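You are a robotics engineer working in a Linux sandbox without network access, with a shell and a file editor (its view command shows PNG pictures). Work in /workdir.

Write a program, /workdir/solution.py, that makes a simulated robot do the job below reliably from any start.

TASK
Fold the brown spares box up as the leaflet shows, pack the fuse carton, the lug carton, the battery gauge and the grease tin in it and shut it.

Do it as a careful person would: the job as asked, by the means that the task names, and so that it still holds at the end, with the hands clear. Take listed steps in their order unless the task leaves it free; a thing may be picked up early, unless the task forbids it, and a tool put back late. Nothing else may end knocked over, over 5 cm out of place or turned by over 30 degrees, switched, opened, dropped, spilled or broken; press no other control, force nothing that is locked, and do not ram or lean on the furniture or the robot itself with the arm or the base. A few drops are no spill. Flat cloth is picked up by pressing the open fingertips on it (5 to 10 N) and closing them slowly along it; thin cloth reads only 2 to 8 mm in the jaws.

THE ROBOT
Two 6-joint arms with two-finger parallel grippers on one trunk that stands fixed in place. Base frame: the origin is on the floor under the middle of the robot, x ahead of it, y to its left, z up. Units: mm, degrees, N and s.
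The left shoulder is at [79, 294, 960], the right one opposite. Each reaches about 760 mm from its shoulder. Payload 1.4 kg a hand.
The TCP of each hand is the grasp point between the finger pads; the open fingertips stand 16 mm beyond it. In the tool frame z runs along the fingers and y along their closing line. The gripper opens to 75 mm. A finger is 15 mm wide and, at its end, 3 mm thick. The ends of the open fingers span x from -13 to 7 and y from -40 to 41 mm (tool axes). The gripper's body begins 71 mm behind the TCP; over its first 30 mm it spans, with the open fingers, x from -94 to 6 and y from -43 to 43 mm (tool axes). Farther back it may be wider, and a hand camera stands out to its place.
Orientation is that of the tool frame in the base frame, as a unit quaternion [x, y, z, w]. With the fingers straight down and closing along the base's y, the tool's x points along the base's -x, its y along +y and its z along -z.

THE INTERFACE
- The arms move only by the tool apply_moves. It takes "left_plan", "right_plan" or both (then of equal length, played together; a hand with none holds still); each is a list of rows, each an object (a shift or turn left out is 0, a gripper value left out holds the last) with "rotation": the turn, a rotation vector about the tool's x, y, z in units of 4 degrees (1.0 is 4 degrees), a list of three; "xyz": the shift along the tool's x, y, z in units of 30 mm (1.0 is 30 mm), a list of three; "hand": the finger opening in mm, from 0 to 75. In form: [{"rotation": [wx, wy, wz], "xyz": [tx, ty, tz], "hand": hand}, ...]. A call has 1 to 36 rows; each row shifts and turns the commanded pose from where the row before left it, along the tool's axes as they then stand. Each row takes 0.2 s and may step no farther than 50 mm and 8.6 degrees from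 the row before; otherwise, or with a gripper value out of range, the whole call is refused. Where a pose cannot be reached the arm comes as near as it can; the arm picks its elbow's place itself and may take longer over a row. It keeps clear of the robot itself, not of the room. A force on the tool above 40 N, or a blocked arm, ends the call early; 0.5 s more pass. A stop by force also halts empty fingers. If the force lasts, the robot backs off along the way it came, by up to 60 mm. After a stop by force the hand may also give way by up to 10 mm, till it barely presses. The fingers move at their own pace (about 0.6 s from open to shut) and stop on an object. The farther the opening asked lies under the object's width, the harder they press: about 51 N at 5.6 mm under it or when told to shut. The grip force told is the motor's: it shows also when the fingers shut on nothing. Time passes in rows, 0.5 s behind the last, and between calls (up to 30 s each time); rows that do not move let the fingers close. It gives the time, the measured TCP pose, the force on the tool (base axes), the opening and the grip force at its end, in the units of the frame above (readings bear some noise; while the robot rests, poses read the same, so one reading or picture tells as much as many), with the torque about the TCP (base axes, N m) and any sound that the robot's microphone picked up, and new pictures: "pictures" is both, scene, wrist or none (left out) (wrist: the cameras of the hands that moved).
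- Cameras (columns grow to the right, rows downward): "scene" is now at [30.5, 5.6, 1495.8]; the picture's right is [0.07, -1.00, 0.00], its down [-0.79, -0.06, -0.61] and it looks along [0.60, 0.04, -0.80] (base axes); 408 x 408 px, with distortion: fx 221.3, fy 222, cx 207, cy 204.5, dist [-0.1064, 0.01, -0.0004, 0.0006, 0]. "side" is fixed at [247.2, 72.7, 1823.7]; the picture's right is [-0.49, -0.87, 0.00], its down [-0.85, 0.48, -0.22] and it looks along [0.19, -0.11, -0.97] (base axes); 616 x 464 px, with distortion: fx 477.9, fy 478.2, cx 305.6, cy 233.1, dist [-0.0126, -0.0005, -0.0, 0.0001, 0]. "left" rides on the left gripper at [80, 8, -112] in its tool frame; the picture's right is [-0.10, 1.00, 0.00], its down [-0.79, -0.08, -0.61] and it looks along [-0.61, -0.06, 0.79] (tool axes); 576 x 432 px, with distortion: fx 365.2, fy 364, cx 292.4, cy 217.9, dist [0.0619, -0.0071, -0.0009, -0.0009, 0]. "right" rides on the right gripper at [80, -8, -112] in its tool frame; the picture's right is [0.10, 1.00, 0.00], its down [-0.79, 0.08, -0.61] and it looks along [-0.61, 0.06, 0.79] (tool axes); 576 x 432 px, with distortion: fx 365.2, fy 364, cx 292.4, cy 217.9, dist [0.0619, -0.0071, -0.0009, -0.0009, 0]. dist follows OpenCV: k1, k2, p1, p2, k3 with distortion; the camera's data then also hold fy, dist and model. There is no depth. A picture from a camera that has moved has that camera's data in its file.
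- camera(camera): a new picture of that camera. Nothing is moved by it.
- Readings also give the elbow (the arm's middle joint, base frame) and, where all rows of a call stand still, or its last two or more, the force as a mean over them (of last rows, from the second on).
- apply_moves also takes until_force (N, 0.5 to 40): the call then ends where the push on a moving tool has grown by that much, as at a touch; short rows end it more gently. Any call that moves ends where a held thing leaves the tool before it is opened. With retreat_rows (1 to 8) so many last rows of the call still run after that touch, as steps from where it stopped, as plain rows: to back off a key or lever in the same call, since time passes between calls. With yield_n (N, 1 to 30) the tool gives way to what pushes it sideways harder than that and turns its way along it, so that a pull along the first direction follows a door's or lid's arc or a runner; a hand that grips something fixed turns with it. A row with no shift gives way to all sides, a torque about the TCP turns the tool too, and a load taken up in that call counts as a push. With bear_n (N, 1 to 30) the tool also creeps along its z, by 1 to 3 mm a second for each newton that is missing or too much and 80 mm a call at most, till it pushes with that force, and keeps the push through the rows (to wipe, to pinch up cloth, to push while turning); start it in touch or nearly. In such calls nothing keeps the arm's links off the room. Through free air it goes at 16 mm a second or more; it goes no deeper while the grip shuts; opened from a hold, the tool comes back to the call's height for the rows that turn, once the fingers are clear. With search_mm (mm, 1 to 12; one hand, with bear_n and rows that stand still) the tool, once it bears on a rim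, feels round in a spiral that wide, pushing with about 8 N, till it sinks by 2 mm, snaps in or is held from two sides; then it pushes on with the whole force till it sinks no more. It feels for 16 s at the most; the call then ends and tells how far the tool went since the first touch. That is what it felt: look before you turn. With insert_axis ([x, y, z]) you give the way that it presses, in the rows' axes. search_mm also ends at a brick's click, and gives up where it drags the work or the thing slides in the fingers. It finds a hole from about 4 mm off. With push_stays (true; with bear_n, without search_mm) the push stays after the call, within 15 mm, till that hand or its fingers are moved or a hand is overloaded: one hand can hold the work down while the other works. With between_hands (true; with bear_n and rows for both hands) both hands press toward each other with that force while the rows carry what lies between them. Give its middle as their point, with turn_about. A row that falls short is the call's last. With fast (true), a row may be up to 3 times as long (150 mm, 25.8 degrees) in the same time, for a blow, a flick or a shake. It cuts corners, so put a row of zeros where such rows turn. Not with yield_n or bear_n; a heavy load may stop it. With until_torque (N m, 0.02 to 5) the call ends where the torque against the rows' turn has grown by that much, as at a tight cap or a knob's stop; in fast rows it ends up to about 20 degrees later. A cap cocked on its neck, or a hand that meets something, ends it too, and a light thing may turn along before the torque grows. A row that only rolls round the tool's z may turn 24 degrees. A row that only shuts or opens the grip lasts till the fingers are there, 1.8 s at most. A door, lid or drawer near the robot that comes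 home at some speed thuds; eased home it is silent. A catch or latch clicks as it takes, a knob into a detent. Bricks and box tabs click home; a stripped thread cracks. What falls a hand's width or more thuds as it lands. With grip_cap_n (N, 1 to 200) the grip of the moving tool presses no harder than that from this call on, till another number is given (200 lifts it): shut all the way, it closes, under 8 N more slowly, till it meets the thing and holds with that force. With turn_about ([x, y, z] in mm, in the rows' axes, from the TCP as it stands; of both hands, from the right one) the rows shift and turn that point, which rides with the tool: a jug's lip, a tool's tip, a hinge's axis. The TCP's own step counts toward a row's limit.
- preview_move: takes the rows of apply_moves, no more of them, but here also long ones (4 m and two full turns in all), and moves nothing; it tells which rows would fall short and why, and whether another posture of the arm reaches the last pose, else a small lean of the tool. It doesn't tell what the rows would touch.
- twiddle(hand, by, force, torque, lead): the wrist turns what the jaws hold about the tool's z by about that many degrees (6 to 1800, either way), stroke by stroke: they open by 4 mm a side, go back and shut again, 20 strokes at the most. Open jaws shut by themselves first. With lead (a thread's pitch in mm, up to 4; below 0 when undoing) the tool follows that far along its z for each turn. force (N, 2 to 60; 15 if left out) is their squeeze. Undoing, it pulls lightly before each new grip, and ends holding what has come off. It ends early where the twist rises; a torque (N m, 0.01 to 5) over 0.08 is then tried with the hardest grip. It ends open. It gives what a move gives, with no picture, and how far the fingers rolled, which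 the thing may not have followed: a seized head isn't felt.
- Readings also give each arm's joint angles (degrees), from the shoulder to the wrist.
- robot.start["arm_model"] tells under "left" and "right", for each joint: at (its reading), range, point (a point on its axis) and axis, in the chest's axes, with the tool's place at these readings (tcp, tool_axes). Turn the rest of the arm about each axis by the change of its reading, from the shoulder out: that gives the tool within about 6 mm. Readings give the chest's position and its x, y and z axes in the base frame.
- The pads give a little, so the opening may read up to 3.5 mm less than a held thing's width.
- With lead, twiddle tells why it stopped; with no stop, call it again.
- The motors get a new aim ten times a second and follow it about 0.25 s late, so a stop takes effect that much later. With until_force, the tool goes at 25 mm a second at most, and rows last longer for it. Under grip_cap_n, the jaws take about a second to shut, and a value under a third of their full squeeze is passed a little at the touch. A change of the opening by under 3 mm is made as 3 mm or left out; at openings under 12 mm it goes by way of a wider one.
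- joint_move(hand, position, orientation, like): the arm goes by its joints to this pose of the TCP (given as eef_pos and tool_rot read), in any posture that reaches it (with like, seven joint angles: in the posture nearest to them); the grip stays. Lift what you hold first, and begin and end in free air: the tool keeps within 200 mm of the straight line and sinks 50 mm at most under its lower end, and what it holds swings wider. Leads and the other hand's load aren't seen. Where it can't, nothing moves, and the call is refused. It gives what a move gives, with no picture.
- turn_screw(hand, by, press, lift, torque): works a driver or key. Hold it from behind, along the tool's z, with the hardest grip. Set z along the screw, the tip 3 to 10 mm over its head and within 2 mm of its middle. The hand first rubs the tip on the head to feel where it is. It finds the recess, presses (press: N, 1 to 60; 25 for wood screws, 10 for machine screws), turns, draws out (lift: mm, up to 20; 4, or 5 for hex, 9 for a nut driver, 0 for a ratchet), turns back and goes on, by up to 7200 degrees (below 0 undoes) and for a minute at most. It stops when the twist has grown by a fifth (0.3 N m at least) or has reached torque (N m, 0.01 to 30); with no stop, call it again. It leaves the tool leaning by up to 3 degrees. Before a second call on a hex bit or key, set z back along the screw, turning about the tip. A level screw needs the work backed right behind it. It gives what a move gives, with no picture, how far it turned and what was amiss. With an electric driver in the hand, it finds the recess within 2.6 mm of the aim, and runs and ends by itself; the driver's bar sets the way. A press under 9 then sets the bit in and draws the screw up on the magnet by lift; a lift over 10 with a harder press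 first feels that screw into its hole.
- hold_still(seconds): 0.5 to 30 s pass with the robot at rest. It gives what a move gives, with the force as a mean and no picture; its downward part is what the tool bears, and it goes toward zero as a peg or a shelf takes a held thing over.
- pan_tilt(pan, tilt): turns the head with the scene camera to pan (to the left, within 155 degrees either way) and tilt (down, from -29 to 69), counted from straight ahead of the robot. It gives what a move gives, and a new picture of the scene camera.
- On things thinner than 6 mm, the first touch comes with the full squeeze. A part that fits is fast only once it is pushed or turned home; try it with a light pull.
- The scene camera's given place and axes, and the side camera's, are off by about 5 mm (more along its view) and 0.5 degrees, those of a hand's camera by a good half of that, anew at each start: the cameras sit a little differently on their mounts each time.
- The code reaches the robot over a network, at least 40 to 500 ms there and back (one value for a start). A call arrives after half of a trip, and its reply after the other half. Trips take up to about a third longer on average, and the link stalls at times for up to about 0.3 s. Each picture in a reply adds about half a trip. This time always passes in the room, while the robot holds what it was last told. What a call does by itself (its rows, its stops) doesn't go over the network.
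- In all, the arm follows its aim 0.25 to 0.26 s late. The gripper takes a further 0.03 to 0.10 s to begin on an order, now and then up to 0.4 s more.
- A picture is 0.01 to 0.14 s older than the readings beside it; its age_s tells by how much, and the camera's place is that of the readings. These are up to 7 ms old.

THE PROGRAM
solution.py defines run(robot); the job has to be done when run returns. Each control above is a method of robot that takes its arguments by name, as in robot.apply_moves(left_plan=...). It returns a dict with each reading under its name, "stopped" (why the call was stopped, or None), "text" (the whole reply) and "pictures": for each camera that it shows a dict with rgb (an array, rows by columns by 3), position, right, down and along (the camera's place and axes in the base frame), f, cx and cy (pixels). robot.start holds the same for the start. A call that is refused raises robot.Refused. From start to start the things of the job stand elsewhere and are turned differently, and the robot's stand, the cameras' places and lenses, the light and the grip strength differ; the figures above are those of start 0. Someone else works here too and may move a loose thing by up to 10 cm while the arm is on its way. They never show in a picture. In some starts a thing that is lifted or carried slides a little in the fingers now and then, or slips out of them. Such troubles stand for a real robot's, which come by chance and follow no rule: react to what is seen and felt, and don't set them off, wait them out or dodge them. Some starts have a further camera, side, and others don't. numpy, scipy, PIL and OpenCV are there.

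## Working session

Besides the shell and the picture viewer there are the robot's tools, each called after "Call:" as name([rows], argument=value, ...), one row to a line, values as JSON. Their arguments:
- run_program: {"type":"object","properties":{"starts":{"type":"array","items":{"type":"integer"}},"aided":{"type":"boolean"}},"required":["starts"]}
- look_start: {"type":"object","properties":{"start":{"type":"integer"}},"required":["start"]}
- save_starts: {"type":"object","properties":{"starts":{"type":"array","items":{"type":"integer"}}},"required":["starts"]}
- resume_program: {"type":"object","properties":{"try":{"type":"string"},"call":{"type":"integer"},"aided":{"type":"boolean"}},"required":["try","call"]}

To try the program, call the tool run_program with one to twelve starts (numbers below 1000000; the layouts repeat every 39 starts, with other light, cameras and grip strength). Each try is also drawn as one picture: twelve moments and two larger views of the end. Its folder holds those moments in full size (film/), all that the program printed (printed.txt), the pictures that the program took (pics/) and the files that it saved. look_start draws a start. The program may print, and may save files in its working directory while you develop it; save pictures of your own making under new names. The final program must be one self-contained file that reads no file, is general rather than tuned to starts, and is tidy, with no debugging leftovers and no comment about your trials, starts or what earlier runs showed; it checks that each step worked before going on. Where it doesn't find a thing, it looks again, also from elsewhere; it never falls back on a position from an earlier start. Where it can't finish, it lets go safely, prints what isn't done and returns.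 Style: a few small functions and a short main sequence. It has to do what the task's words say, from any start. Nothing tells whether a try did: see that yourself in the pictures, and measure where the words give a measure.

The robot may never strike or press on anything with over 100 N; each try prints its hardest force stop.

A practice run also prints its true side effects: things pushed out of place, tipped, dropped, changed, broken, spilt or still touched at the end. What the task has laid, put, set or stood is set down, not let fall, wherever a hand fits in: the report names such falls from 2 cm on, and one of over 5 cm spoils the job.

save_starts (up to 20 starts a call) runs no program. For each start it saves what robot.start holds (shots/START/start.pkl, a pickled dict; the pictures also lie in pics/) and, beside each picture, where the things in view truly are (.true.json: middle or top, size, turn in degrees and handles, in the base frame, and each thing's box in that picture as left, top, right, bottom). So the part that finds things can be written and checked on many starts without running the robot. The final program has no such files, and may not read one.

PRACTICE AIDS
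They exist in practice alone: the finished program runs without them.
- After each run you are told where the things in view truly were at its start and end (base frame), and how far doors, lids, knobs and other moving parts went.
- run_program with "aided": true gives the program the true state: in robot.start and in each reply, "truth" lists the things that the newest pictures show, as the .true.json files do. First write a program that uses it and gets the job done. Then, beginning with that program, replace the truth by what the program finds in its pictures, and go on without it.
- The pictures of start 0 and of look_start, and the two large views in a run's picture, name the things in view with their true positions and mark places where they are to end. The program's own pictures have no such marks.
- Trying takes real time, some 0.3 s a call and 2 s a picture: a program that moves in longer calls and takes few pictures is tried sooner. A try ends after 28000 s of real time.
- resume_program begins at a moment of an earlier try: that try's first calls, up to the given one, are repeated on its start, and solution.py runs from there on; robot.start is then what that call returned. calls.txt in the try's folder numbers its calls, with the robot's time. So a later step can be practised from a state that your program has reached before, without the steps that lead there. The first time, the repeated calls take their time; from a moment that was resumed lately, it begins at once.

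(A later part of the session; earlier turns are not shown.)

```bash
cd /workdir; ls; ls src dev runs
```

```text
dev
pics
runs
shots
solution.py
src
start0
dev:
S.py
__pycache__
avg.npy
avg.py
build.py
cal
common.py
errfit.py
fitlog.py
fits.pkl
fric.py
kin.py
lib.py
mont.py
offcal.py
p
rect.py
stiff.py
t1.py
t2.py
t3.py
tips.py
u.py
vis.py

runs:
003_start0
004_start0
005_start0
006_start0
007_start1
008_start1
009_start1
010_start1
010_start19
010_start33
011_start1
012_start1
013_start1
013_start25
013_start4
013_start9
014_start1
015_start1
016_start1
017_start1
018_start1
019_start1
020_start1

src:
a_geom.py
b_arm.py
c_box.py
d_see.py
e_cal.py
```

```bash
cd /workdir; cat src/a_geom.py src/b_arm.py src/c_box.py
```

```text
import itertools

import cv2
import numpy as np
from scipy.optimize import least_squares
from scipy.spatial.transform import Rotation

# ---------------------------------------------------------------- geometry

TABLE = 740.0
EX, EY, EZ = np.eye(3)
DOWN = np.diag([-1.0, 1.0, -1.0])


class Trouble(Exception):
    """A step that could not be done."""


def vec(*v):
    return np.array(v, float)


def unit(v):
    return v / (np.linalg.norm(v, axis=-1, keepdims=True) + 1e-12)


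def cross(a, b):
    return vec(a[1] * b[2] - a[2] * b[1], a[2] * b[0] - a[0] * b[2], a[0] * b[1] - a[1] * b[0])


def sind(a):
    return np.sin(np.radians(a))


def cosd(a):
    return np.cos(np.radians(a))


def turned(w):
    """Rotation matrix of a rotation vector in degrees."""
    return cv2.Rodrigues(np.radians(np.asarray(w, float)))[0]


def turn_of(R):
    return np.degrees(Rotation.from_matrix(R).as_rotvec())


def frame(z, x):
    z = unit(np.asarray(z, float))
    x = unit(x - np.dot(x, z) * z)
    return np.c_[x, cross(z, x), z]


# ---------------------------------------------------------------- arm model
# Joints: yaw, shoulder, elbow, wrist pitch, wrist yaw, roll (degrees, alike for both arms).

UPPER, FORE, CRANK = 263.9, 252.2, 13.8
STIFFNESS = np.radians(vec(80, 80, 80, 10, 10, 10))
FRICTION = vec(.25, .83, .58, .43, .47, .4)


def chain(root, q):
    """TCP place and axes, and each joint's place and axis."""
    out, n = vec(cosd(q[0]), sind(q[0]), 0), vec(-sind(q[0]), cosd(q[0]), 0)
    upper, fore, d = (sind(a) * out + cosd(a) * EZ for a in (q[1], q[1] + q[2] - CRANK, q[1] + q[2] + q[3]))
    points = np.cumsum([root, 20 * out, UPPER * upper, FORE * fore, 74 * d, 0 * d], axis=0)
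    z, x0 = cosd(q[4]) * d + sind(q[4]) * n, cross(n, d)
    x = cosd(q[5]) * x0 + sind(q[5]) * cross(z, x0)
    R = np.array([x, cross(z, x), z]).T
    return points[4] + 166 * z + 44.5 * x, R, points, np.array([EZ, n, n, n, -x0, z])


def joints(root, p, R):
    """Joint angles for a TCP pose, and how many degrees they keep from their limits."""
    x, z = R[:, 0], R[:, 2]
    w = p - 44.5 * x - 166 * z - root
    yaw = np.arctan2(w[1], w[0])
    out, n = vec(np.cos(yaw), np.sin(yaw), 0), vec(-np.sin(yaw), np.cos(yaw), 0)
    d = unit(z - (z @ n) * n)
    r, h = (w - 74 * d) @ out - 20, w[2] - 74 * d[2]
    span = np.hypot(r, h)
    elbow = np.arccos(np.clip((span ** 2 - UPPER ** 2 - FORE ** 2) / (2 * UPPER * FORE), -1, 1))
    lift = np.arctan2(r, h) - np.arctan2(FORE * np.sin(elbow), UPPER + FORE * np.cos(elbow))
    pitch, x0 = np.arctan2(d @ out, d[2]) % (2 * np.pi), cross(n, d)
    q = np.degrees([yaw, lift, elbow, pitch - lift - elbow, np.arcsin(np.clip(z @ n, -1, 1)),
                    np.arctan2(x @ cross(z, x0), x @ x0)]) + vec(0, 0, CRANK, -CRANK, 0, 0)
    return q, min(joint_margin(q), (UPPER + FORE - span) * 3 - 3)


def joint_margin(q):
    return min(110 - abs(q[0]), 118 - q[1], 172 - q[2], q[2] - 22, 88 - abs(q[3]), 88 - abs(q[4]), 118 - abs(q[5]))


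def load_torque(root, q, force, point):
    """Joint torques (N m) with which the arm exerts a force at a point."""
    _, _, points, axes = chain(root, q)
    return np.cross(axes, point - points) @ force / 1000


def weight_torque(q):
    _, R, P, axes = chain(np.zeros(3), q)
    centres = np.array([P[0], (P[1] + P[2]) / 2, (P[2] + P[3]) / 2, (P[3] + P[4]) / 2,
                        P[4] + 10 * R[:, 2], P[4] + 75 * R[:, 2]])
    mass = np.triu(np.tile(vec(0, 1.47, .98, .47, .4, .65), (6, 1)))
    arm = mass @ centres - mass.sum(1)[:, None] * P
    return -9.81e-3 * (arm[:, 1] * axes[:, 0] - arm[:, 0] * axes[:, 1])


def finger_balls():
    """One finger as balls (x, y outward from its pad, z, radius) in the tool frame."""
    balls = []
    for z, x0, x1, thick in ((13, -2, 3, 3), (0, -10, 3, 5), (-15, -19, 2, 8), (-32, -32, 0, 13),
                             (-48, -52, -2, 18), (-64, -84, -4, 22)):
        for x in np.linspace(x0, x1, max(2, int((x1 - x0) / 12) + 1)):
            r = thick * (1 - .6 * (x1 - x) / (x1 - x0 + 20)) / 2
            balls.append((x, r, z, r + 1))
    return np.array(balls)


FINGER = finger_balls()
PALM = np.array([(x, y, -82, 15) for x in (-82, -57, -32, -7) for y in (-32, 0, 32)]
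                + [(-44.5, 0, z, 31) for z in (-110, -135, -160)]
                + [(80, 0, -112, 22), (50, 0, -114, 9), (25, 0, -115, 9), (0, 0, -116, 9), (-85, 0, -112, 20)])


def arm_balls(root, q, opening):
    """The fingers, then the palm, wrist and forearm, as balls (x, y, z, radius)."""
    p, R, P, axes = chain(root, q)
    finger = FINGER + vec(0, opening / 2, 0, 0)
    hand = np.vstack([finger, finger * vec(1, -1, 1, 1), PALM])
    hand[:, :3] = p + hand[:, :3] @ R.T
    d, m = (P[4] - P[3]) / 74, axes[4]
    rest = [(*P[4], 33), (*(P[4] + 40 * m), 33), (*(P[4] + 55 * m), 32), (*(P[3] + 35 * m + 25 * d), 28)]
    rest += [(*(P[3] + (P[2] - P[3]) * t), 38) for t in (0, .2, .4, .6, .8, 1)]
    return np.vstack([hand, rest])


def gap(a, b):
    return (np.linalg.norm(a[:, None, :3] - b[None, :, :3], axis=2) - a[:, None, 3] - b[None, :, 3]).min()


def trunk_gap(balls):
    ahead, over = np.maximum(balls[:, 0] - 160, 0), np.maximum(abs(balls[:, 2] - 875) - 25, 0)
    return (np.hypot(ahead, over) - balls[:, 3]).min()
# ---------------------------------------------------------------- arm control

TIP = vec(3, 0, 16)
FLEX = vec(0, .06, .2, .26, .25, .25)
BACKLASH = vec(.13, .07, .02, .05, .04, .07)
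ROOTS = {'left': vec(60, 300, 960), 'right': vec(60, -300, 960)}
PARK = {'left': vec(300, 430, 960), 'right': vec(300, -430, 960)}


class Step:
    """A true tool pose with its opening, and the forces (point, vector) that the tool is to exert there."""

    def __init__(self, p, R, opening, pushes=()):
        self.p, self.R, self.opening, self.pushes = np.asarray(p, float), R, opening, list(pushes)

    def but(self, shift=(0, 0, 0), opening=None, pushes=None):
        return Step(self.p + shift, self.R, self.opening if opening is None else opening,
                    [(at + shift, f) for at, f in self.pushes] if pushes is None else pushes)

    def tip(self, finger=0):
        return self.p + self.R @ (TIP + finger * (self.opening / 2 + HALF) * EY)


def with_tip(point, R, opening, finger=0, force=None):
    """The step that brings one finger's end (-1 or 1 along the tool's y, 0 for the middle) to a point."""
    p = point - R @ (TIP + finger * (opening / 2 + HALF) * EY)
    return Step(p, R, opening, [] if force is None else [(point, force)])


class Arm:
    """One arm, driven in true poses: its joint offsets, give and friction are allowed for."""

    def __init__(self, robot, side):
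        self.robot, self.side, self.root = robot, side, ROOTS[side]
        self.offset, self.flex, self.mount = np.zeros(6), FLEX.copy(), np.zeros(6)
        self.droop, self.slack = np.zeros(6), np.zeros(6)
        self.read(robot.start)
        self.rebase()
        self.told = min(self.width, 75.0)
        view = View(robot.start['pictures'][side])
        self.camera = self.R.T @ view.R, self.R.T @ (view.t - self.p)

    def read(self, reply):
        self.reply, self.p = reply, np.array(reply[self.side + '_eef_pos'])
        self.R = Rotation.from_quat(reply[self.side + '_tool_rot']).as_matrix()
        self.width = reply[self.side + '_gripper_width']
        self.force = np.array(reply[self.side + '_force'])
        self.q = joints(ROOTS[self.side], self.p, self.R)[0]

    def rebase(self):
        """Carry on from the measured pose, as the robot does after a stop."""
        self.sent, self.aim, self.wish, self.torque = (self.p, self.R), self.q, self.q, np.zeros(6)
        self.step = self.pose()

    def joint_error(self, q, torque, slack):
        load = weight_torque(q) - .55 * torque
        return self.offset + self.flex * load + .07 * np.tanh(load / .1) - BACKLASH * slack

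    def pose(self):
        return Step(*chain(self.root, self.q + self.joint_error(self.q, self.torque, self.slack))[:2], self.width)

    def angles(self, step):
        return joints(self.root, step.p, step.R)[0]

    def balls(self, step):
        return arm_balls(self.root, self.angles(step), step.opening)

    def margin(self, step):
        """How far the motors' aim for a step keeps from the joints' limits (degrees)."""
        q, margin = joints(self.root, step.p, step.R)
        if not -6 < margin < 20:
            return margin
        torque = self.load(step)
        return joint_margin(q - self.joint_error(q, torque, 0) + torque / STIFFNESS)

    def load(self, step):
        q = self.angles(step)
        return sum((load_torque(self.root, q, f, at) for at, f in step.pushes), np.zeros(6))

    def rows(self, q, torque, opening):
        """Rows that bring the true joint angles to q while the joints exert this torque."""
        self.wish = q - self.joint_error(q, torque, 0)
        aim = self.wish + torque / STIFFNESS
        self.slack = np.clip(self.slack + (aim - self.aim) / .1, -1, 1)
        self.aim, self.torque, self.wish = aim, torque, self.wish + BACKLASH * self.slack
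        p, R = chain(ROOTS[self.side], aim + (FRICTION + BACKLASH) * self.slack - self.droop)[:2]
        p0, R0 = self.sent
        self.sent, w = (p, R), turn_of(R0.T @ R)
        if abs(opening - self.told) >= 3.05:
            self.told = float(np.clip(opening, 0, 75))
        n = int(max(np.linalg.norm(p - p0) / 48, np.linalg.norm(w) / 8.4)) + 1
        return [dict(xyz=((R0 @ turned(w * i / n)).T @ (p - p0) / n / 30).tolist(), rotation=(w / n / 4).tolist(),
                     hand=self.told) for i in range(n)]

    def plan(self, steps, pace):
        """Rows along straight lines through the steps; pace is in mm a row."""
        rows = []
        for step in steps:
            a, w = self.step, turn_of(step.R @ self.step.R.T)
            t0, t1 = self.torque, self.load(step)
            far = max(np.linalg.norm(step.tip() - a.tip()), 4.5 * np.linalg.norm(w), 3 * abs(t1 - t0).max())
            n = int(far / pace) + 1
            for s in np.arange(1, n + 1) / n:
                between = with_tip(a.tip() + s * (step.tip() - a.tip()), turned(s * w) @ a.R, 0)
                rows += self.rows(self.angles(between), t0 + s * (t1 - t0), a.opening + s * (step.opening - a.opening))
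            self.step = step
        return rows

    def go(self, *steps, pace=12, **options):
        return play({self: steps}, pace, **options)


def send(plans, **options):
    """Play rows for one or both arms and let them come to rest; True if the rows ran to their end."""
    robot, count = next(iter(plans)).robot, max(map(len, plans.values())) + 2
    for i in range(0, count, 36):
        n = min(36, count - i)
        rows = {a.side + '_plan': (r[i:i + n] + [dict(xyz=[0, 0, 0])] * n)[:n] for a, r in plans.items()}
        reply = robot.apply_moves(pictures='none', **rows, **options)
        ended = reply['stopped'] or 'out of reach' in reply['text']
        for arm in plans:
            arm.read(reply)
            if ended:
                arm.rebase()
        if ended:
            return False
    return True


def play(paths, pace=12, **options):
    return send({arm: arm.plan(steps, pace) for arm, steps in paths.items()}, **options)


def joint_line(arm, a, b):
    """Steps from a to b along a straight line in the joint angles."""
    qa, qb = arm.angles(a), arm.angles(b)
    n = int(abs((qb - qa) * vec(1, 1, 1, .5, .5, .4)).max() / 3) + 1
    return [Step(*chain(arm.root, qa + (qb - qa) * i / n)[:2], a.opening + (b.opening - a.opening) * i / n)
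            for i in range(1, n + 1)]
# ---------------------------------------------------------------- the box
# Box frame: origin on the table under the middle of the base, lid toward +y, front wall toward -y.

HALF = 1.5


def make_panels():
    """name: (parent, hinge point, hinge axis, outline when flat, the outline's cut edges)"""
    def both(*pts):
        return list(pts) + [(-x, y) for x, y in pts[::-1]]
    panels = {
        'base': (None, (0, 0), (1, 0), both((96.5, -76.5), (96.5, 76.5)), []),
        'front': ('base', (0, -76.5), (-1, 0), both((96.5, -124.7), (96.5, -76.5)), [0, 2]),
        'top': ('front', (0, -124.7), (-1, 0), both((92.9, -131.4), (92.9, -124.7)), [0, 2]),
        'inner': ('top', (0, -131.4), (-1, 0), both((90, -178), (92.8, -131.4)), [0, 2, 3]),
        'back': ('base', (0, 76.5), (1, 0), both((96, 76.5), (96, 124.6)), [0, 2]),
        'lid': ('back', (0, 124.6), (1, 0), both((92, 124.6), (92, 267.6)), []),
        'flap': ('lid', (0, 267.6), (1, 0), both((86, 267.6), (75, 307)), [0, 1, 2])}
    for s in (1, -1):
        for name, parent, hinge, axis, outline, cut in (
                ('side', 'base', (96.5, 0), (0, -s), [(96.5, -73.3), (144.5, -73.3), (144.5, 73.3), (96.5, 73.3)], [1]),
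                ('front ear', ('side', s), (120, -73.3), (-1, 0),
                 [(99.5, -133.5), (132, -133.5), (142.5, -115), (142.5, -73.3), (99.5, -73.3)], [0, 1, 2, 4]),
                ('back ear', ('side', s), (120, 73.3), (1, 0),
                 [(99.5, 73.3), (142.5, 73.3), (142.5, 109), (132, 127.5), (99.5, 127.5)], [1, 2, 3, 4]),
                ('wing', 'lid', (92, 200), (0, -s),
                 [(92, 130.5), (103.5, 135.5), (115, 146), (124.3, 160.8), (131, 176), (131, 246), (92, 260)],
                 [0, 1, 2, 3, 4, 5])):
            panels[name, s] = (parent, (s * hinge[0], hinge[1]), axis, [(s * x, y) for x, y in outline], cut)
    return {name: (parent, vec(*hinge, HALF), vec(*axis, 0), np.array([(x, y, HALF) for x, y in outline]), cut)
            for name, (parent, hinge, axis, outline, cut) in panels.items()}


PANELS = make_panels()
NAMES = list(PANELS)


def make_edges(step=4):
    """Points along the cut edges: panel number, place and outward direction."""
    found = []
    for k, (name, (_, _, _, outline, cut)) in enumerate(PANELS.items()):
        for i in cut:
            a, b = outline[i], outline[(i + 1) % len(outline)]
            length, d = np.linalg.norm(b - a), unit(b - a)
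            out = cross(d, EZ) * np.sign(cross(d, EZ) @ (a - outline.mean(0)))
            n = max(1, int((length - 3) / step))
            for p in a + d * (1.5 + (np.arange(n)[:, None] + .5) / n * (length - 3)):
                tab = abs(abs(p[0]) - 52.5) if name == 'inner' and i == 3 else 99
                if not 15.5 < tab < 19.5:
                    found.append((k, *(p + out * 2.7 * (tab < 16)), *out))
    for s in (1, -1):
        for x in np.arange(37, 70, step):
            found += [(0, s * x, -73.5, HALF, 0, 1, 0), (0, s * x, -68.5, HALF, 0, -1, 0)]
        found += [(0, s * 34, -71, HALF, s, 0, 0), (0, s * 72, -71, HALF, -s, 0, 0)]
    found = np.array(found)
    return found[:, 0].astype(int), found[:, 1:4], found[:, 4:]


EDGE_PANEL, EDGE_AT, EDGE_OUT = make_edges()


class Box:
    """Where the box lies and how far each crease is folded (degrees)."""

    def __init__(self, x, y, yaw, angles=None):
        self.x, self.y, self.yaw = x, y, yaw
        self.t, self.R = vec(x, y, TABLE), turned(yaw * EZ)
        self.angles = dict(angles or {})

    def at(self, x, y, z=0):
        return self.t + self.R @ vec(x, y, z)

    def way(self, x, y, z=0):
        return self.R @ vec(x, y, z)

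    def frames(self):
        """For each panel, the turn and shift that take its flat coordinates into the base frame."""
        found = {None: (self.R, self.t)}
        for name, (parent, hinge, axis, _, _) in PANELS.items():
            Q, (R, t) = turned(axis * self.angles.get(name, 0)), found[parent]
            found[name] = (R @ Q, t + R @ (hinge - Q @ hinge))
        del found[None]
        return found

    def edges(self):
        R, t = (np.array(a)[EDGE_PANEL] for a in zip(*self.frames().values()))
        return np.einsum('nij,nj->ni', R, EDGE_AT) + t, np.einsum('nij,nj->ni', R, EDGE_OUT), R[:, :, 2]
```

```bash
cd /workdir; cat src/d_see.py src/e_cal.py dev/common.py dev/t2.py dev/build.py dev/p
```

```text
# ---------------------------------------------------------------- pictures

SEEN_TIP = vec(5.7, 2, 16)


def sample(image, uv):
    """The image at these pixel places; not a number outside it."""
    flat = uv.astype(np.float32).reshape(-1, uv.shape[-2], 2)
    parts = [cv2.remap(image, u[..., 0], u[..., 1], cv2.INTER_LINEAR, borderMode=cv2.BORDER_CONSTANT,
                       borderValue=(np.nan,) * 4) for u in np.array_split(flat, len(flat) // 30000 + 1)]
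    return np.concatenate(parts).reshape(uv.shape[:-1] + image.shape[2:])


class View:
    """A picture with its lens and its camera's pose (R, t) in the base frame."""

    def __init__(self, picture):
        self.f = vec(picture['f'], picture.get('fy', picture['f']))
        self.c = vec(picture['cx'], picture['cy'])
        self.dist = vec(*picture.get('dist', [0] * 5))
        u, _, v = np.linalg.svd(np.array([picture['right'], picture['down'], picture['along']], float).T)
        self.R, self.t = u @ v, vec(*picture['position'])
        self.rgb = cv2.GaussianBlur(picture['rgb'].astype(np.float32), (0, 0), .7)
        self.brown = (self.rgb[..., 0] - self.rgb[..., 2]) / (self.rgb.sum(2) + 30)

    def lens(self, Y):
        z = np.maximum(Y[..., 2], 1)
        x, y = Y[..., 0] / z, Y[..., 1] / z
        r2 = np.minimum(x * x + y * y, 2.5)
        k1, k2, p1, p2, k3 = self.dist
        g = 1 + r2 * (k1 + r2 * (k2 + r2 * k3))
        return np.stack([x * g + 2 * p1 * x * y + p2 * (r2 + 2 * x * x),
                         y * g + p1 * (r2 + 2 * y * y) + 2 * p2 * x * y], -1) * self.f + self.c

    def pixels(self, X):
        return self.lens((X - self.t) @ self.R)

    def rays(self, uv):
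        K = np.array([[self.f[0], 0, self.c[0]], [0, self.f[1], self.c[1]], [0, 0, 1]])
        n = cv2.undistortPointsIter(np.array(uv, float).reshape(-1, 1, 2), K, self.dist, None, None, (3, 30, 1e-9))
        return np.c_[n[:, 0], np.ones(len(n))] @ self.R.T

    def on_level(self, uv, z):
        rays = self.rays(uv)
        return self.t + rays * ((z - self.t[2]) / rays[:, 2:])


class HandView(View):
    """A new picture of an arm's own camera, with the fingers masked."""

    def __init__(self, arm):
        super().__init__(arm.robot.camera(camera=arm.side)['pictures'][arm.side])
        R = self.R @ arm.camera[0].T
        self.q = joints(ROOTS[arm.side], self.t - R @ arm.camera[1], R)[0]
        self.arm, self.torque, self.slack, self.width = arm, arm.torque, arm.slack, arm.width
        self.place()
        R, t = self.mounted()
        hand = np.zeros(self.brown.shape, np.uint8)
        finger = np.array([(8, -2, 18), (8, 5, 18), (-12, -2, 18), (-12, 5, 18), (8, -2, -70), (8, 30, -70),
                           (-90, -2, -70), (-90, 15, -70)]) + vec(0, self.width / 2, 0)
        for part in (finger, finger * vec(1, -1, 1), np.array(list(itertools.product((8, -94), (-70, 70), (-66, -90))))):
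            cv2.fillConvexPoly(hand, cv2.convexHull(self.lens((part - t) @ R).astype(np.int32)), 1)
        self.brown[cv2.dilate(hand, np.ones((9, 9), np.uint8)) > 0] = np.nan

    def mounted(self):
        return turned(self.arm.mount[3:]) @ self.arm.camera[0], self.arm.camera[1] + self.arm.mount[:3]

    def modelled(self):
        p, R = chain(self.arm.root, self.q + self.arm.joint_error(self.q, self.torque, self.slack))[:2]
        Q, t = self.mounted()
        return R @ Q, p + R @ t

    def place(self):
        self.R, self.t = self.modelled()

    def tip_pixels(self):
        R, t = self.mounted()
        tip = SEEN_TIP + vec(0, self.width / 2, 0)
        return self.lens((np.array([tip, tip * vec(1, -1, 1)]) - t) @ R)


def rough_match(view, box, span=30, turn=8, step=3):
    """Shift and turn a view over the table until the flat blank's outline fits; gives the score."""
    xs, ys = np.arange(-220, 220, 1.5), np.arange(-260, 390, 1.5)
    grid = box.t + np.stack([*np.meshgrid(xs, ys), np.full((len(ys), len(xs)), 2.)], -1) @ box.R.T
    top = sample(view.brown, view.pixels(grid))
    top[(grid - view.t) @ view.R[:, 2] < 20] = np.nan
    top = cv2.GaussianBlur(np.nan_to_num(np.clip(top / .06, -1, 1)).astype(np.float32), (0, 0), 1)
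    P, out, eye = EDGE_AT[EDGE_PANEL > 0][::2, :2], EDGE_OUT[EDGE_PANEL > 0][::2, :2], (view.t - box.t) @ box.R
    d = np.arange(-span, span + .1, step)
    shifts, tried = np.stack(np.meshgrid(d, d), -1).reshape(-1, 1, 2), []
    for a in np.arange(-turn, turn + .1, 1.5):
        Q = turned(a * EZ)[:2, :2]
        inner, outer = (sample(top, ((P + k * out - eye[:2]) @ Q.T + eye[:2] + shifts - (xs[0], ys[0])) / 1.5)
                        for k in (-3, 3))
        score = np.nansum(np.minimum(inner, -outer).clip(-.5, 1) - .5 * (-inner).clip(0, 1), 1)
        score -= .03 * np.hypot(*shifts[:, 0].T) + .1 * abs(a)
        tried.append((score.max(), a, *shifts[score.argmax(), 0]))
    score, a, dx, dy = max(tried)
    view.R, view.t = turned(-a * EZ) @ view.R, view.t - turned(-a * EZ) @ box.way(dx, dy)
    return score


def outline_matches(view, box, reach):
    """Which points of the card's cut edges show, on which face, at which pixels, and the normals there."""
    P, out, normal = box.edges()
    eye = view.t - P
    face = -HALF * np.sign((eye * normal).sum(1) * (eye * out).sum(1))[:, None]
    P = P + normal * face
    uv = view.pixels(P)
    n = unit((view.pixels(P + .5 * np.cross(out, normal)) - uv)[:, ::-1] * (1, -1))
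    n *= np.sign(((view.pixels(P + .5 * out) - uv) * n).sum(1))[:, None]
    s = np.arange(-reach - 3, reach + 3.1)
    line = sample(view.brown, uv[:, None] + s[None, :, None] * n[:, None])
    inner, outer, s = (line[:, :-6] + line[:, 1:-5]) / 2, (line[:, 6:] + line[:, 5:-1]) / 2, s[3:-3]
    drop = np.nan_to_num(np.where((inner > .04) & (outer < .02), line[:, 2:-4] - line[:, 4:-2], 0))
    k, i = (drop * (1 - .3 * (s / reach) ** 2)).argmax(1), np.arange(len(P))
    good = (drop[i, k] > .04) & (k > 0) & (k < len(s) - 1) & (-eye @ view.R[:, 2] > 30)
    k = k.clip(1, len(s) - 2)
    a, b, c = drop[i, k - 1], drop[i, k], drop[i, k + 1]
    off = s[k] + np.clip((a - c) / (2 * (a - 2 * b + c) - 1e-9), -1, 1)
    return good, face[good], (uv + off[:, None] * n)[good], n[good]


def fine_match(view, box, loose=(15, 5), reaches=(14, 10, 6, 4, 3, 3)):
    """Move a view until the card's outline fits; gives the number of fitting points and the fit's information."""
    R0, t0, prior = view.R, view.t, np.diag(np.repeat(vec(*loose), 3) ** -2)
    for reach in reaches:
        good, face, seen, n = outline_matches(view, box, reach)
        P, _, normal = box.edges()
        P = P[good] + normal[good] * face

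        def misfit(x):
            return ((view.lens((P - view.t - x[:3]) @ (turned(x[3:]) @ view.R)) - seen) * n).sum(1)
        for _ in range(3):
            r = misfit(np.zeros(6))
            J = np.array([(misfit(e / 100) - r) * 100 for e in np.eye(6)]).T
            w = .25 / (1 + (4 * r / reach) ** 2)
            H = J.T @ (J * w[:, None]) + prior
            x = -np.linalg.solve(H, J.T @ (w * r) + prior @ np.r_[view.t - t0, turn_of(view.R @ R0.T)])
            view.R, view.t = turned(x[3:]) @ view.R, view.t + x[:3]
    return (abs(r) < 1.2).sum(), H


def fingertips(views):
    """Where the two open fingers end in a hand's pictures, or None."""
    image, found = np.percentile([v.rgb.max(2) for v in views], 70, axis=0).astype(np.float32), []
    for u, v in views[0].tip_pixels().astype(int) - 30:
        patch = cv2.resize(image[v:v + 60, u:u + 60], None, fx=4, fy=4, interpolation=cv2.INTER_CUBIC)
        dark = patch < (np.percentile(patch, 2) + np.median(patch[:40])) / 2
        _, labels = cv2.connectedComponents(dark.astype(np.uint8))
        low = labels[-1][labels[-1] > 0]
        ys, xs = np.nonzero(labels == np.bincount(low).argmax()) if len(low) else ([0], [0])
        end = xs[ys < min(ys) + 12] if min(ys) > 4 else [0]
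        if not 8 < np.ptp(end) < 44:
            return None
        found.append((u + (end.mean() + .5) / 4 - .5, v + ys.min() / 4 - .5))
    return np.array(found)


def fit_box(views, box, loose=(5, 5, 2), creases=(), reaches=(14, 10, 6, 4, 3, 3)):
    """The box that best fits the views, starting from a guess; creases lists (name, spread) left free."""
    spread = np.r_[loose, [s for _, s in creases], np.tile(np.repeat((1.2, .3), 3), len(views))]
    count, poses = 3 + len(creases), [(v.R, v.t) for v in views]

    def state(x):
        x = x * spread
        for v, (R, t), d in zip(views, poses, x[count:].reshape(-1, 6)):
            pivot = t + 150 * R[:, 2]
            v.R, v.t = turned(d[3:]) @ R, pivot + turned(d[3:]) @ (t - pivot) + d[:3]
        angles = {name: box.angles.get(name, 0) + d for (name, _), d in zip(creases, x[3:])}
        return Box(box.x + x[0], box.y + x[1], box.yaw + x[2], {**box.angles, **angles})

    def misfit(x):
        P, _, normal = state(x).edges()
        return np.concatenate([((v.pixels(P[good] + normal[good] * face) - seen) * n).sum(1)
                               for v, (good, face, seen, n) in zip(views, matches)])
    x = np.zeros(len(spread))
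    for reach in reaches:
        guess = state(x)
        matches = [outline_matches(v, guess, reach) for v in views]
        r = misfit(x)
        J = np.array([(misfit(x + e / 100) - r) * 100 for e in np.eye(len(x))]).T
        for _ in range(3):
            w = .25 / (1 + (4 * r / reach) ** 2)
            H = J.T @ (J * w[:, None]) + np.eye(len(x))
            x = x - np.linalg.solve(H, J.T @ (w * r) + x)
            r = misfit(x)
    found = state(x)
    found.support, found.doubt = (abs(r) < 1.2).sum(), (np.sqrt(np.diag(np.linalg.inv(H))) * spread)[:count]
    return found
# ---------------------------------------------------------------- calibration on the flat blank

def viewpoints(arm, box, count):
    """Varied poses from which the hand's camera sees much of the blank's outline."""
    rng, P, found = np.random.default_rng(0), box.edges()[0], []
    for _ in range(6000):
        lean = turned(rng.uniform(0, 360) * EZ) @ vec(rng.uniform(0, .9), 0, -1)
        R = frame(lean, turned(rng.uniform(0, 360) * EZ) @ EX)
        step = Step(box.at(*rng.uniform((-170, -210, 80), (170, 330, 160))), R, 75)
        q, margin = joints(arm.root, step.p, R)
        Y = (P - step.p - R @ vec(80, 0, -112)) @ R @ np.array([[0, -.79, -.61], [1, 0, 0], [0, -.61, .79]])
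        seen = (abs(Y[:, 0]) < .72 * Y[:, 2]) & (abs(Y[:, 1] + .3 * Y[:, 2]) < .25 * Y[:, 2]) & (Y[:, 2] < 380)
        if margin > 9 and seen.sum() > 70 and np.linalg.eigvalsh(np.cov(P[seen, :2].T))[0] > 400:
            balls = arm_balls(arm.root, q, 75)
            if trunk_gap(balls) > 35 and (balls[:, 2] - balls[:, 3]).min() > TABLE + 55 \
                    and (balls[:, 0] + balls[:, 3]).max() < box.x + 170:
                found.append((q * vec(2, 2, 2, 1, 1, .6), step, seen.sum()))
    if not found:
        raise Trouble('the blank is out of reach')
    chosen = [max(found, key=lambda c: c[2])]
    while len(chosen) < min(count, len(found)):
        chosen.append(max(found, key=lambda c: min(np.linalg.norm(c[0] - d[0]) for d in chosen) + c[2] / 10))
    route = [chosen.pop(0)]
    while chosen:
        route.append(chosen.pop(int(np.argmin([np.linalg.norm(c[0] - route[-1][0]) for c in chosen]))))
    return [c[1] for c in route]


def sighting(view, box, rough):
    """A view's true pose, found from the flat blank, with its weight matrix; None if too little fits."""
    view.place()
    if rough:
        rough_match(view, box)
    count, H = fine_match(view, box)
    spread = np.linalg.inv(H) + np.diag(np.repeat((.6, .15), 3) ** 2)
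    return (view, view.R, view.t, np.linalg.cholesky(np.linalg.inv(spread)).T) if count > 50 else None


def adjust(arm, sightings, tips=None):
    """Fit an arm's joint offsets, give, camera mount and root to the sightings; gives the median misfit."""
    spread = np.r_[.7, 1, 1, 3, 3, 3, 0, .03, .05, .1, .1, 0, 3, 3, 3, .4, .4, .4, 12, 8, 5]

    def misfit(x):
        arm.offset, flex, arm.mount, shift = np.split(x * spread, (6, 12, 18))
        arm.flex, arm.root, r = FLEX + flex, ROOTS[arm.side] + shift, [x]
        for view, R, t, W in sightings:
            Q, p = view.modelled()
            r.append(W @ np.r_[p - t, turn_of(Q @ R.T)])
        if tips is not None:
            r.append((sightings[0][0].tip_pixels() - tips).ravel() / 1.2)
        return np.concatenate(r)
    x = least_squares(misfit, np.zeros(len(spread)), loss='soft_l1', f_scale=2, max_nfev=15).x
    return np.median(abs(misfit(x)[len(x):])) if sightings else np.inf


def calibrate(arm, box):
    """Learn where an arm truly is from its camera's views of the flat blank."""
    views, sightings, lags = [], [], []
    for step in viewpoints(arm, box, 12):
        arm.go(*joint_line(arm, arm.step, step), pace=30)
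        views.append(HandView(arm))
        lags.append(arm.q - arm.wish + arm.droop)
        arm.droop = np.mean(lags, axis=0)
        sightings += filter(None, [sighting(views[-1], box, rough=True)])
        adjust(arm, sightings)
    arm.go(*joint_line(arm, arm.step, Step(PARK[arm.side], DOWN, 75)), pace=30)
    for rough in (True, False):
        sightings = list(filter(None, (sighting(view, box, rough) for view in views)))
        misfit = adjust(arm, sightings, fingertips(views) if sightings else None)
    return sightings, misfit
import pickle,os,time
np.set_printoptions(suppress=True,linewidth=200,precision=1)
SHORT={'inner wall':'iw','wall top':'wt','front wall':'fw','right front ear':'rfe','left front ear':'lfe','right back ear':'rbe','left back ear':'lbe','right side':'rs','left side':'ls','back wall':'bw','lid':'lid','lid flap':'flap','right lid wing':'rw','left lid wing':'lw'}
KEY={'iw':'inner','wt':'top','fw':'front','rfe':('front ear',1),'lfe':('front ear',-1),'rbe':('back ear',1),'lbe':('back ear',-1),'rs':('side',1),'ls':('side',-1),'bw':'back','lid':'lid','flap':'flap','rw':('wing',1),'lw':('wing',-1)}
def things(o):
    t=o.get('truth'); t=t if isinstance(t,list) else t['things']
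    return {x['name'].replace('brown spares box','').strip():x for x in t}
LAST={}
def show(robot,tag='',cam=None):
    o=robot.camera(camera=cam or ('side' if 'side' in robot.start['pictures'] or LAST.get('side') else 'scene')); T=things(o); LAST.update(T)
    print('  ##',tag,(T['']['centre'],T['']['yaw'],T['']['tilt']) if '' in T else None,' '.join(f"{v}={T[k]['now']:.0f}" for k,v in SHORT.items() if k in T and abs(T[k]['now'])>.5))
    return true_box()
def true_box():
    T=LAST; return Box(*T['']['centre'][:2],T['']['yaw'],{KEY[v]:T[k]['now'] for k,v in SHORT.items() if k in T})
def extra(o):
    return ' | '.join(l for l in o['text'].split('\n') if not l.startswith(('time','left_','right_','chest','head','left joints','right joints')))[:150]
def say(arm,box,tag=''):
    s=arm.pose(); print(tag,arm.side[0],'tip',(s.tip()-box.t)@box.R,'err',(s.tip()-arm.step.tip())@box.R,turn_of(s.R@arm.step.R.T)@box.R,'F',arm.force@box.R,'w %.1f/%.1f'%(arm.width,arm.told),'g',arm.reply[arm.side+'_gripper_force'],extra(arm.reply))
def setup(robot,fresh=False):
    arms=[Arm(robot,s) for s in ('left','right')]
    play({a:joint_line(a,a.step,Step(PARK[a.side],DOWN,75)) for a in arms},30)
    box=show(robot,'start'); f='/workdir/dev/cal/%s.pkl'%os.getcwd().split('start')[-1]
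    if fresh or not os.path.exists(f):
        for a in arms:
            sightings,m=calibrate(a,box); E=[]
            for v,R,t,W in sightings:
                Q,p=v.modelled(); Qm,tm=v.mounted(); tip=(TIP-tm)@Qm
                E.append(np.r_[p+Q@tip-(t+R@tip),turn_of(Q@R.T)])
            print(a.side,len(sightings),'%.2f'%m,'off',a.offset,'flex',a.flex*10,'mount',a.mount,a.root-ROOTS[a.side],'droop',a.droop*10,'res',np.median(np.abs(E),0)*1.5)
        pickle.dump([(a.offset,a.flex,a.mount,a.droop,a.root) for a in arms],open(f,'wb'))
    for a,k in zip(arms,pickle.load(open(f,'rb'))): a.offset,a.flex,a.mount,a.droop,a.root=k; a.step=a.pose()
    return arms,box
def run(robot):
    try: trial(robot)
    except Exception:
        import traceback; traceback.print_exc(file=__import__('sys').stdout)
    print('\n'*2500)
def pinch_frame(u,cam,tilt,roll):
    R=turned(tilt*cross(EZ,cam))@frame(-EZ,cam)
    R=turned(roll*cross(u,EZ))@R
    return R,int(np.sign(R[:,1]@u))
def holder(arm,points,others,opening=0):
    best=None
    for k,pt in enumerate(points):
        for az in range(0,360,30):
            for tl in (0,15,30,45):
                if tl==0 and az: continue
                z=turned(az*EZ)@vec(sind(tl),0,-cosd(tl))
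                for c in range(0,360,30):
                    R=frame(z,turned(c*EZ)@EX); s=with_tip(pt,R,opening)
                    if opening and abs(R[2,1])>.05: continue
                    m=arm.margin(s)
                    if m<10: continue
                    B=arm.balls(s); hi=B[2*len(FINGER):]
                    if (hi[:,2]-hi[:,3]).min()<765 or trunk_gap(B)<30: continue
                    g=min(gap(B,o) for o in others); sc=min(g,40)+min(m,25)*.5-tl*.3-k*3
                    if best is None or sc>best[0]: best=(sc,s,m,az,tl,c,k,g)
    print('hold',best[0],best[2:]); return best[1]
def trial(robot):
    arms,box=setup(robot); L,Rr=arms
    for name,H,U,W,d,grip,fi,fo,r0,tops,pace in (
        (('side',-1),(-96.5,-10),(-1,0),48,14,7,11,3,-5,[5,10,15,20,25,35,45],8),
        (('side',-1),(-96.5,-10),(-1,0),48,14,11,13,2,-5,[5,10,15,20,25,35,45],8),
        (('side',-1),(-96.5,-10),(-1,0),48,14,15,14,2,-5,[5,10,15,20,25,35,45],8),
        (('side',-1),(-96.5,-10),(-1,0),48,14,11,13,2,-5,[45],30),
        (('side',-1),(-96.5,-10),(-1,0),48,14,11,13,2,-5,[15,25,35,45],8)):
        def st(roll,w,c,tilt,lift=0,fi=0,fo=0):
            u=box.way(*U); I=box.at(*H,3+3*abs(sind(tilt)))-d*u
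            R,g=pinch_frame(u,c*cross(EZ,u),tilt,roll); s=with_tip(I+lift*EZ,R,w,-g); s.pushes=[(s.tip(-g),-fi*EZ),(s.tip(g),-fo*EZ)]; return s
        best=max((min(20,*(arm.margin(st(r,62,c,t)) for r in (-5,20,tops[-1])),*(trunk_gap(arm.balls(st(r,62,c,t)))-15 for r in (-5,tops[-1])))-abs(t)*.3,i,c,t) for i,arm in enumerate(arms) for c in (1,-1) for t in range(-30,46,5))
        a=arms[best[1]]; S=lambda roll,w,**k: st(roll,w,*best[2:],**k); w0=W+d-1.5
        print('====',name,grip,best)
        if best[0]<-5: continue
        a.go(*joint_line(a,a.step,S(r0,75,lift=70)),pace=30,grip_cap_n=200); box=show(robot); box=fit_box([HandView(a)],box)
        a.go(S(r0,w0+7,lift=8)); a.go(S(r0,w0+7),S(r0,w0+7,fi=fi/2,fo=fo),pace=5); say(a,box,'down')
        rows=a.plan([S(r0,w0,fi=fi,fo=fo)],3)+[dict(xyz=[0,0,0])]*3
        for x in rows: x['hand']=0.0
        send({a:rows},grip_cap_n=grip); say(a,box,'shut'); robot.camera(camera=a.side)
        for top in tops:
            rows=a.plan([S(top,w0-6*(top/45)**2,fi=fi)],pace)
            for x in rows: x['hand']=0.0
            send({a:rows},grip_cap_n=grip); say(a,box,'roll %d'%top); b=show(robot,top,a.side)
            if a.width<35: break
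        a.go(a.step.but(pushes=[]),pace=8); a.told=0.0; a.step.opening=75; a.go(a.step.but(3*EZ),grip_cap_n=200); show(robot,'open',a.side)
        a.go(a.step.but(80*EZ,pushes=[]),pace=8); box=show(robot,'off')
import glob,sys
parts=[open(f).read().strip('\n') for f in sorted(glob.glob('/workdir/src/[a-y]_*.py'))]
parts+=[open(f).read().strip('\n') for f in (['/workdir/dev/common.py',sys.argv[1]] if len(sys.argv)>1 else ['/workdir/src/z_main.py'])]
open('/workdir/solution.py','w').write('\n\n\n'.join(parts)+'\n')
#!/bin/bash
grep -v '^$' $(ls -d /workdir/runs/* | tail -1)/printed.txt | cut -c1-${1:-170}
```

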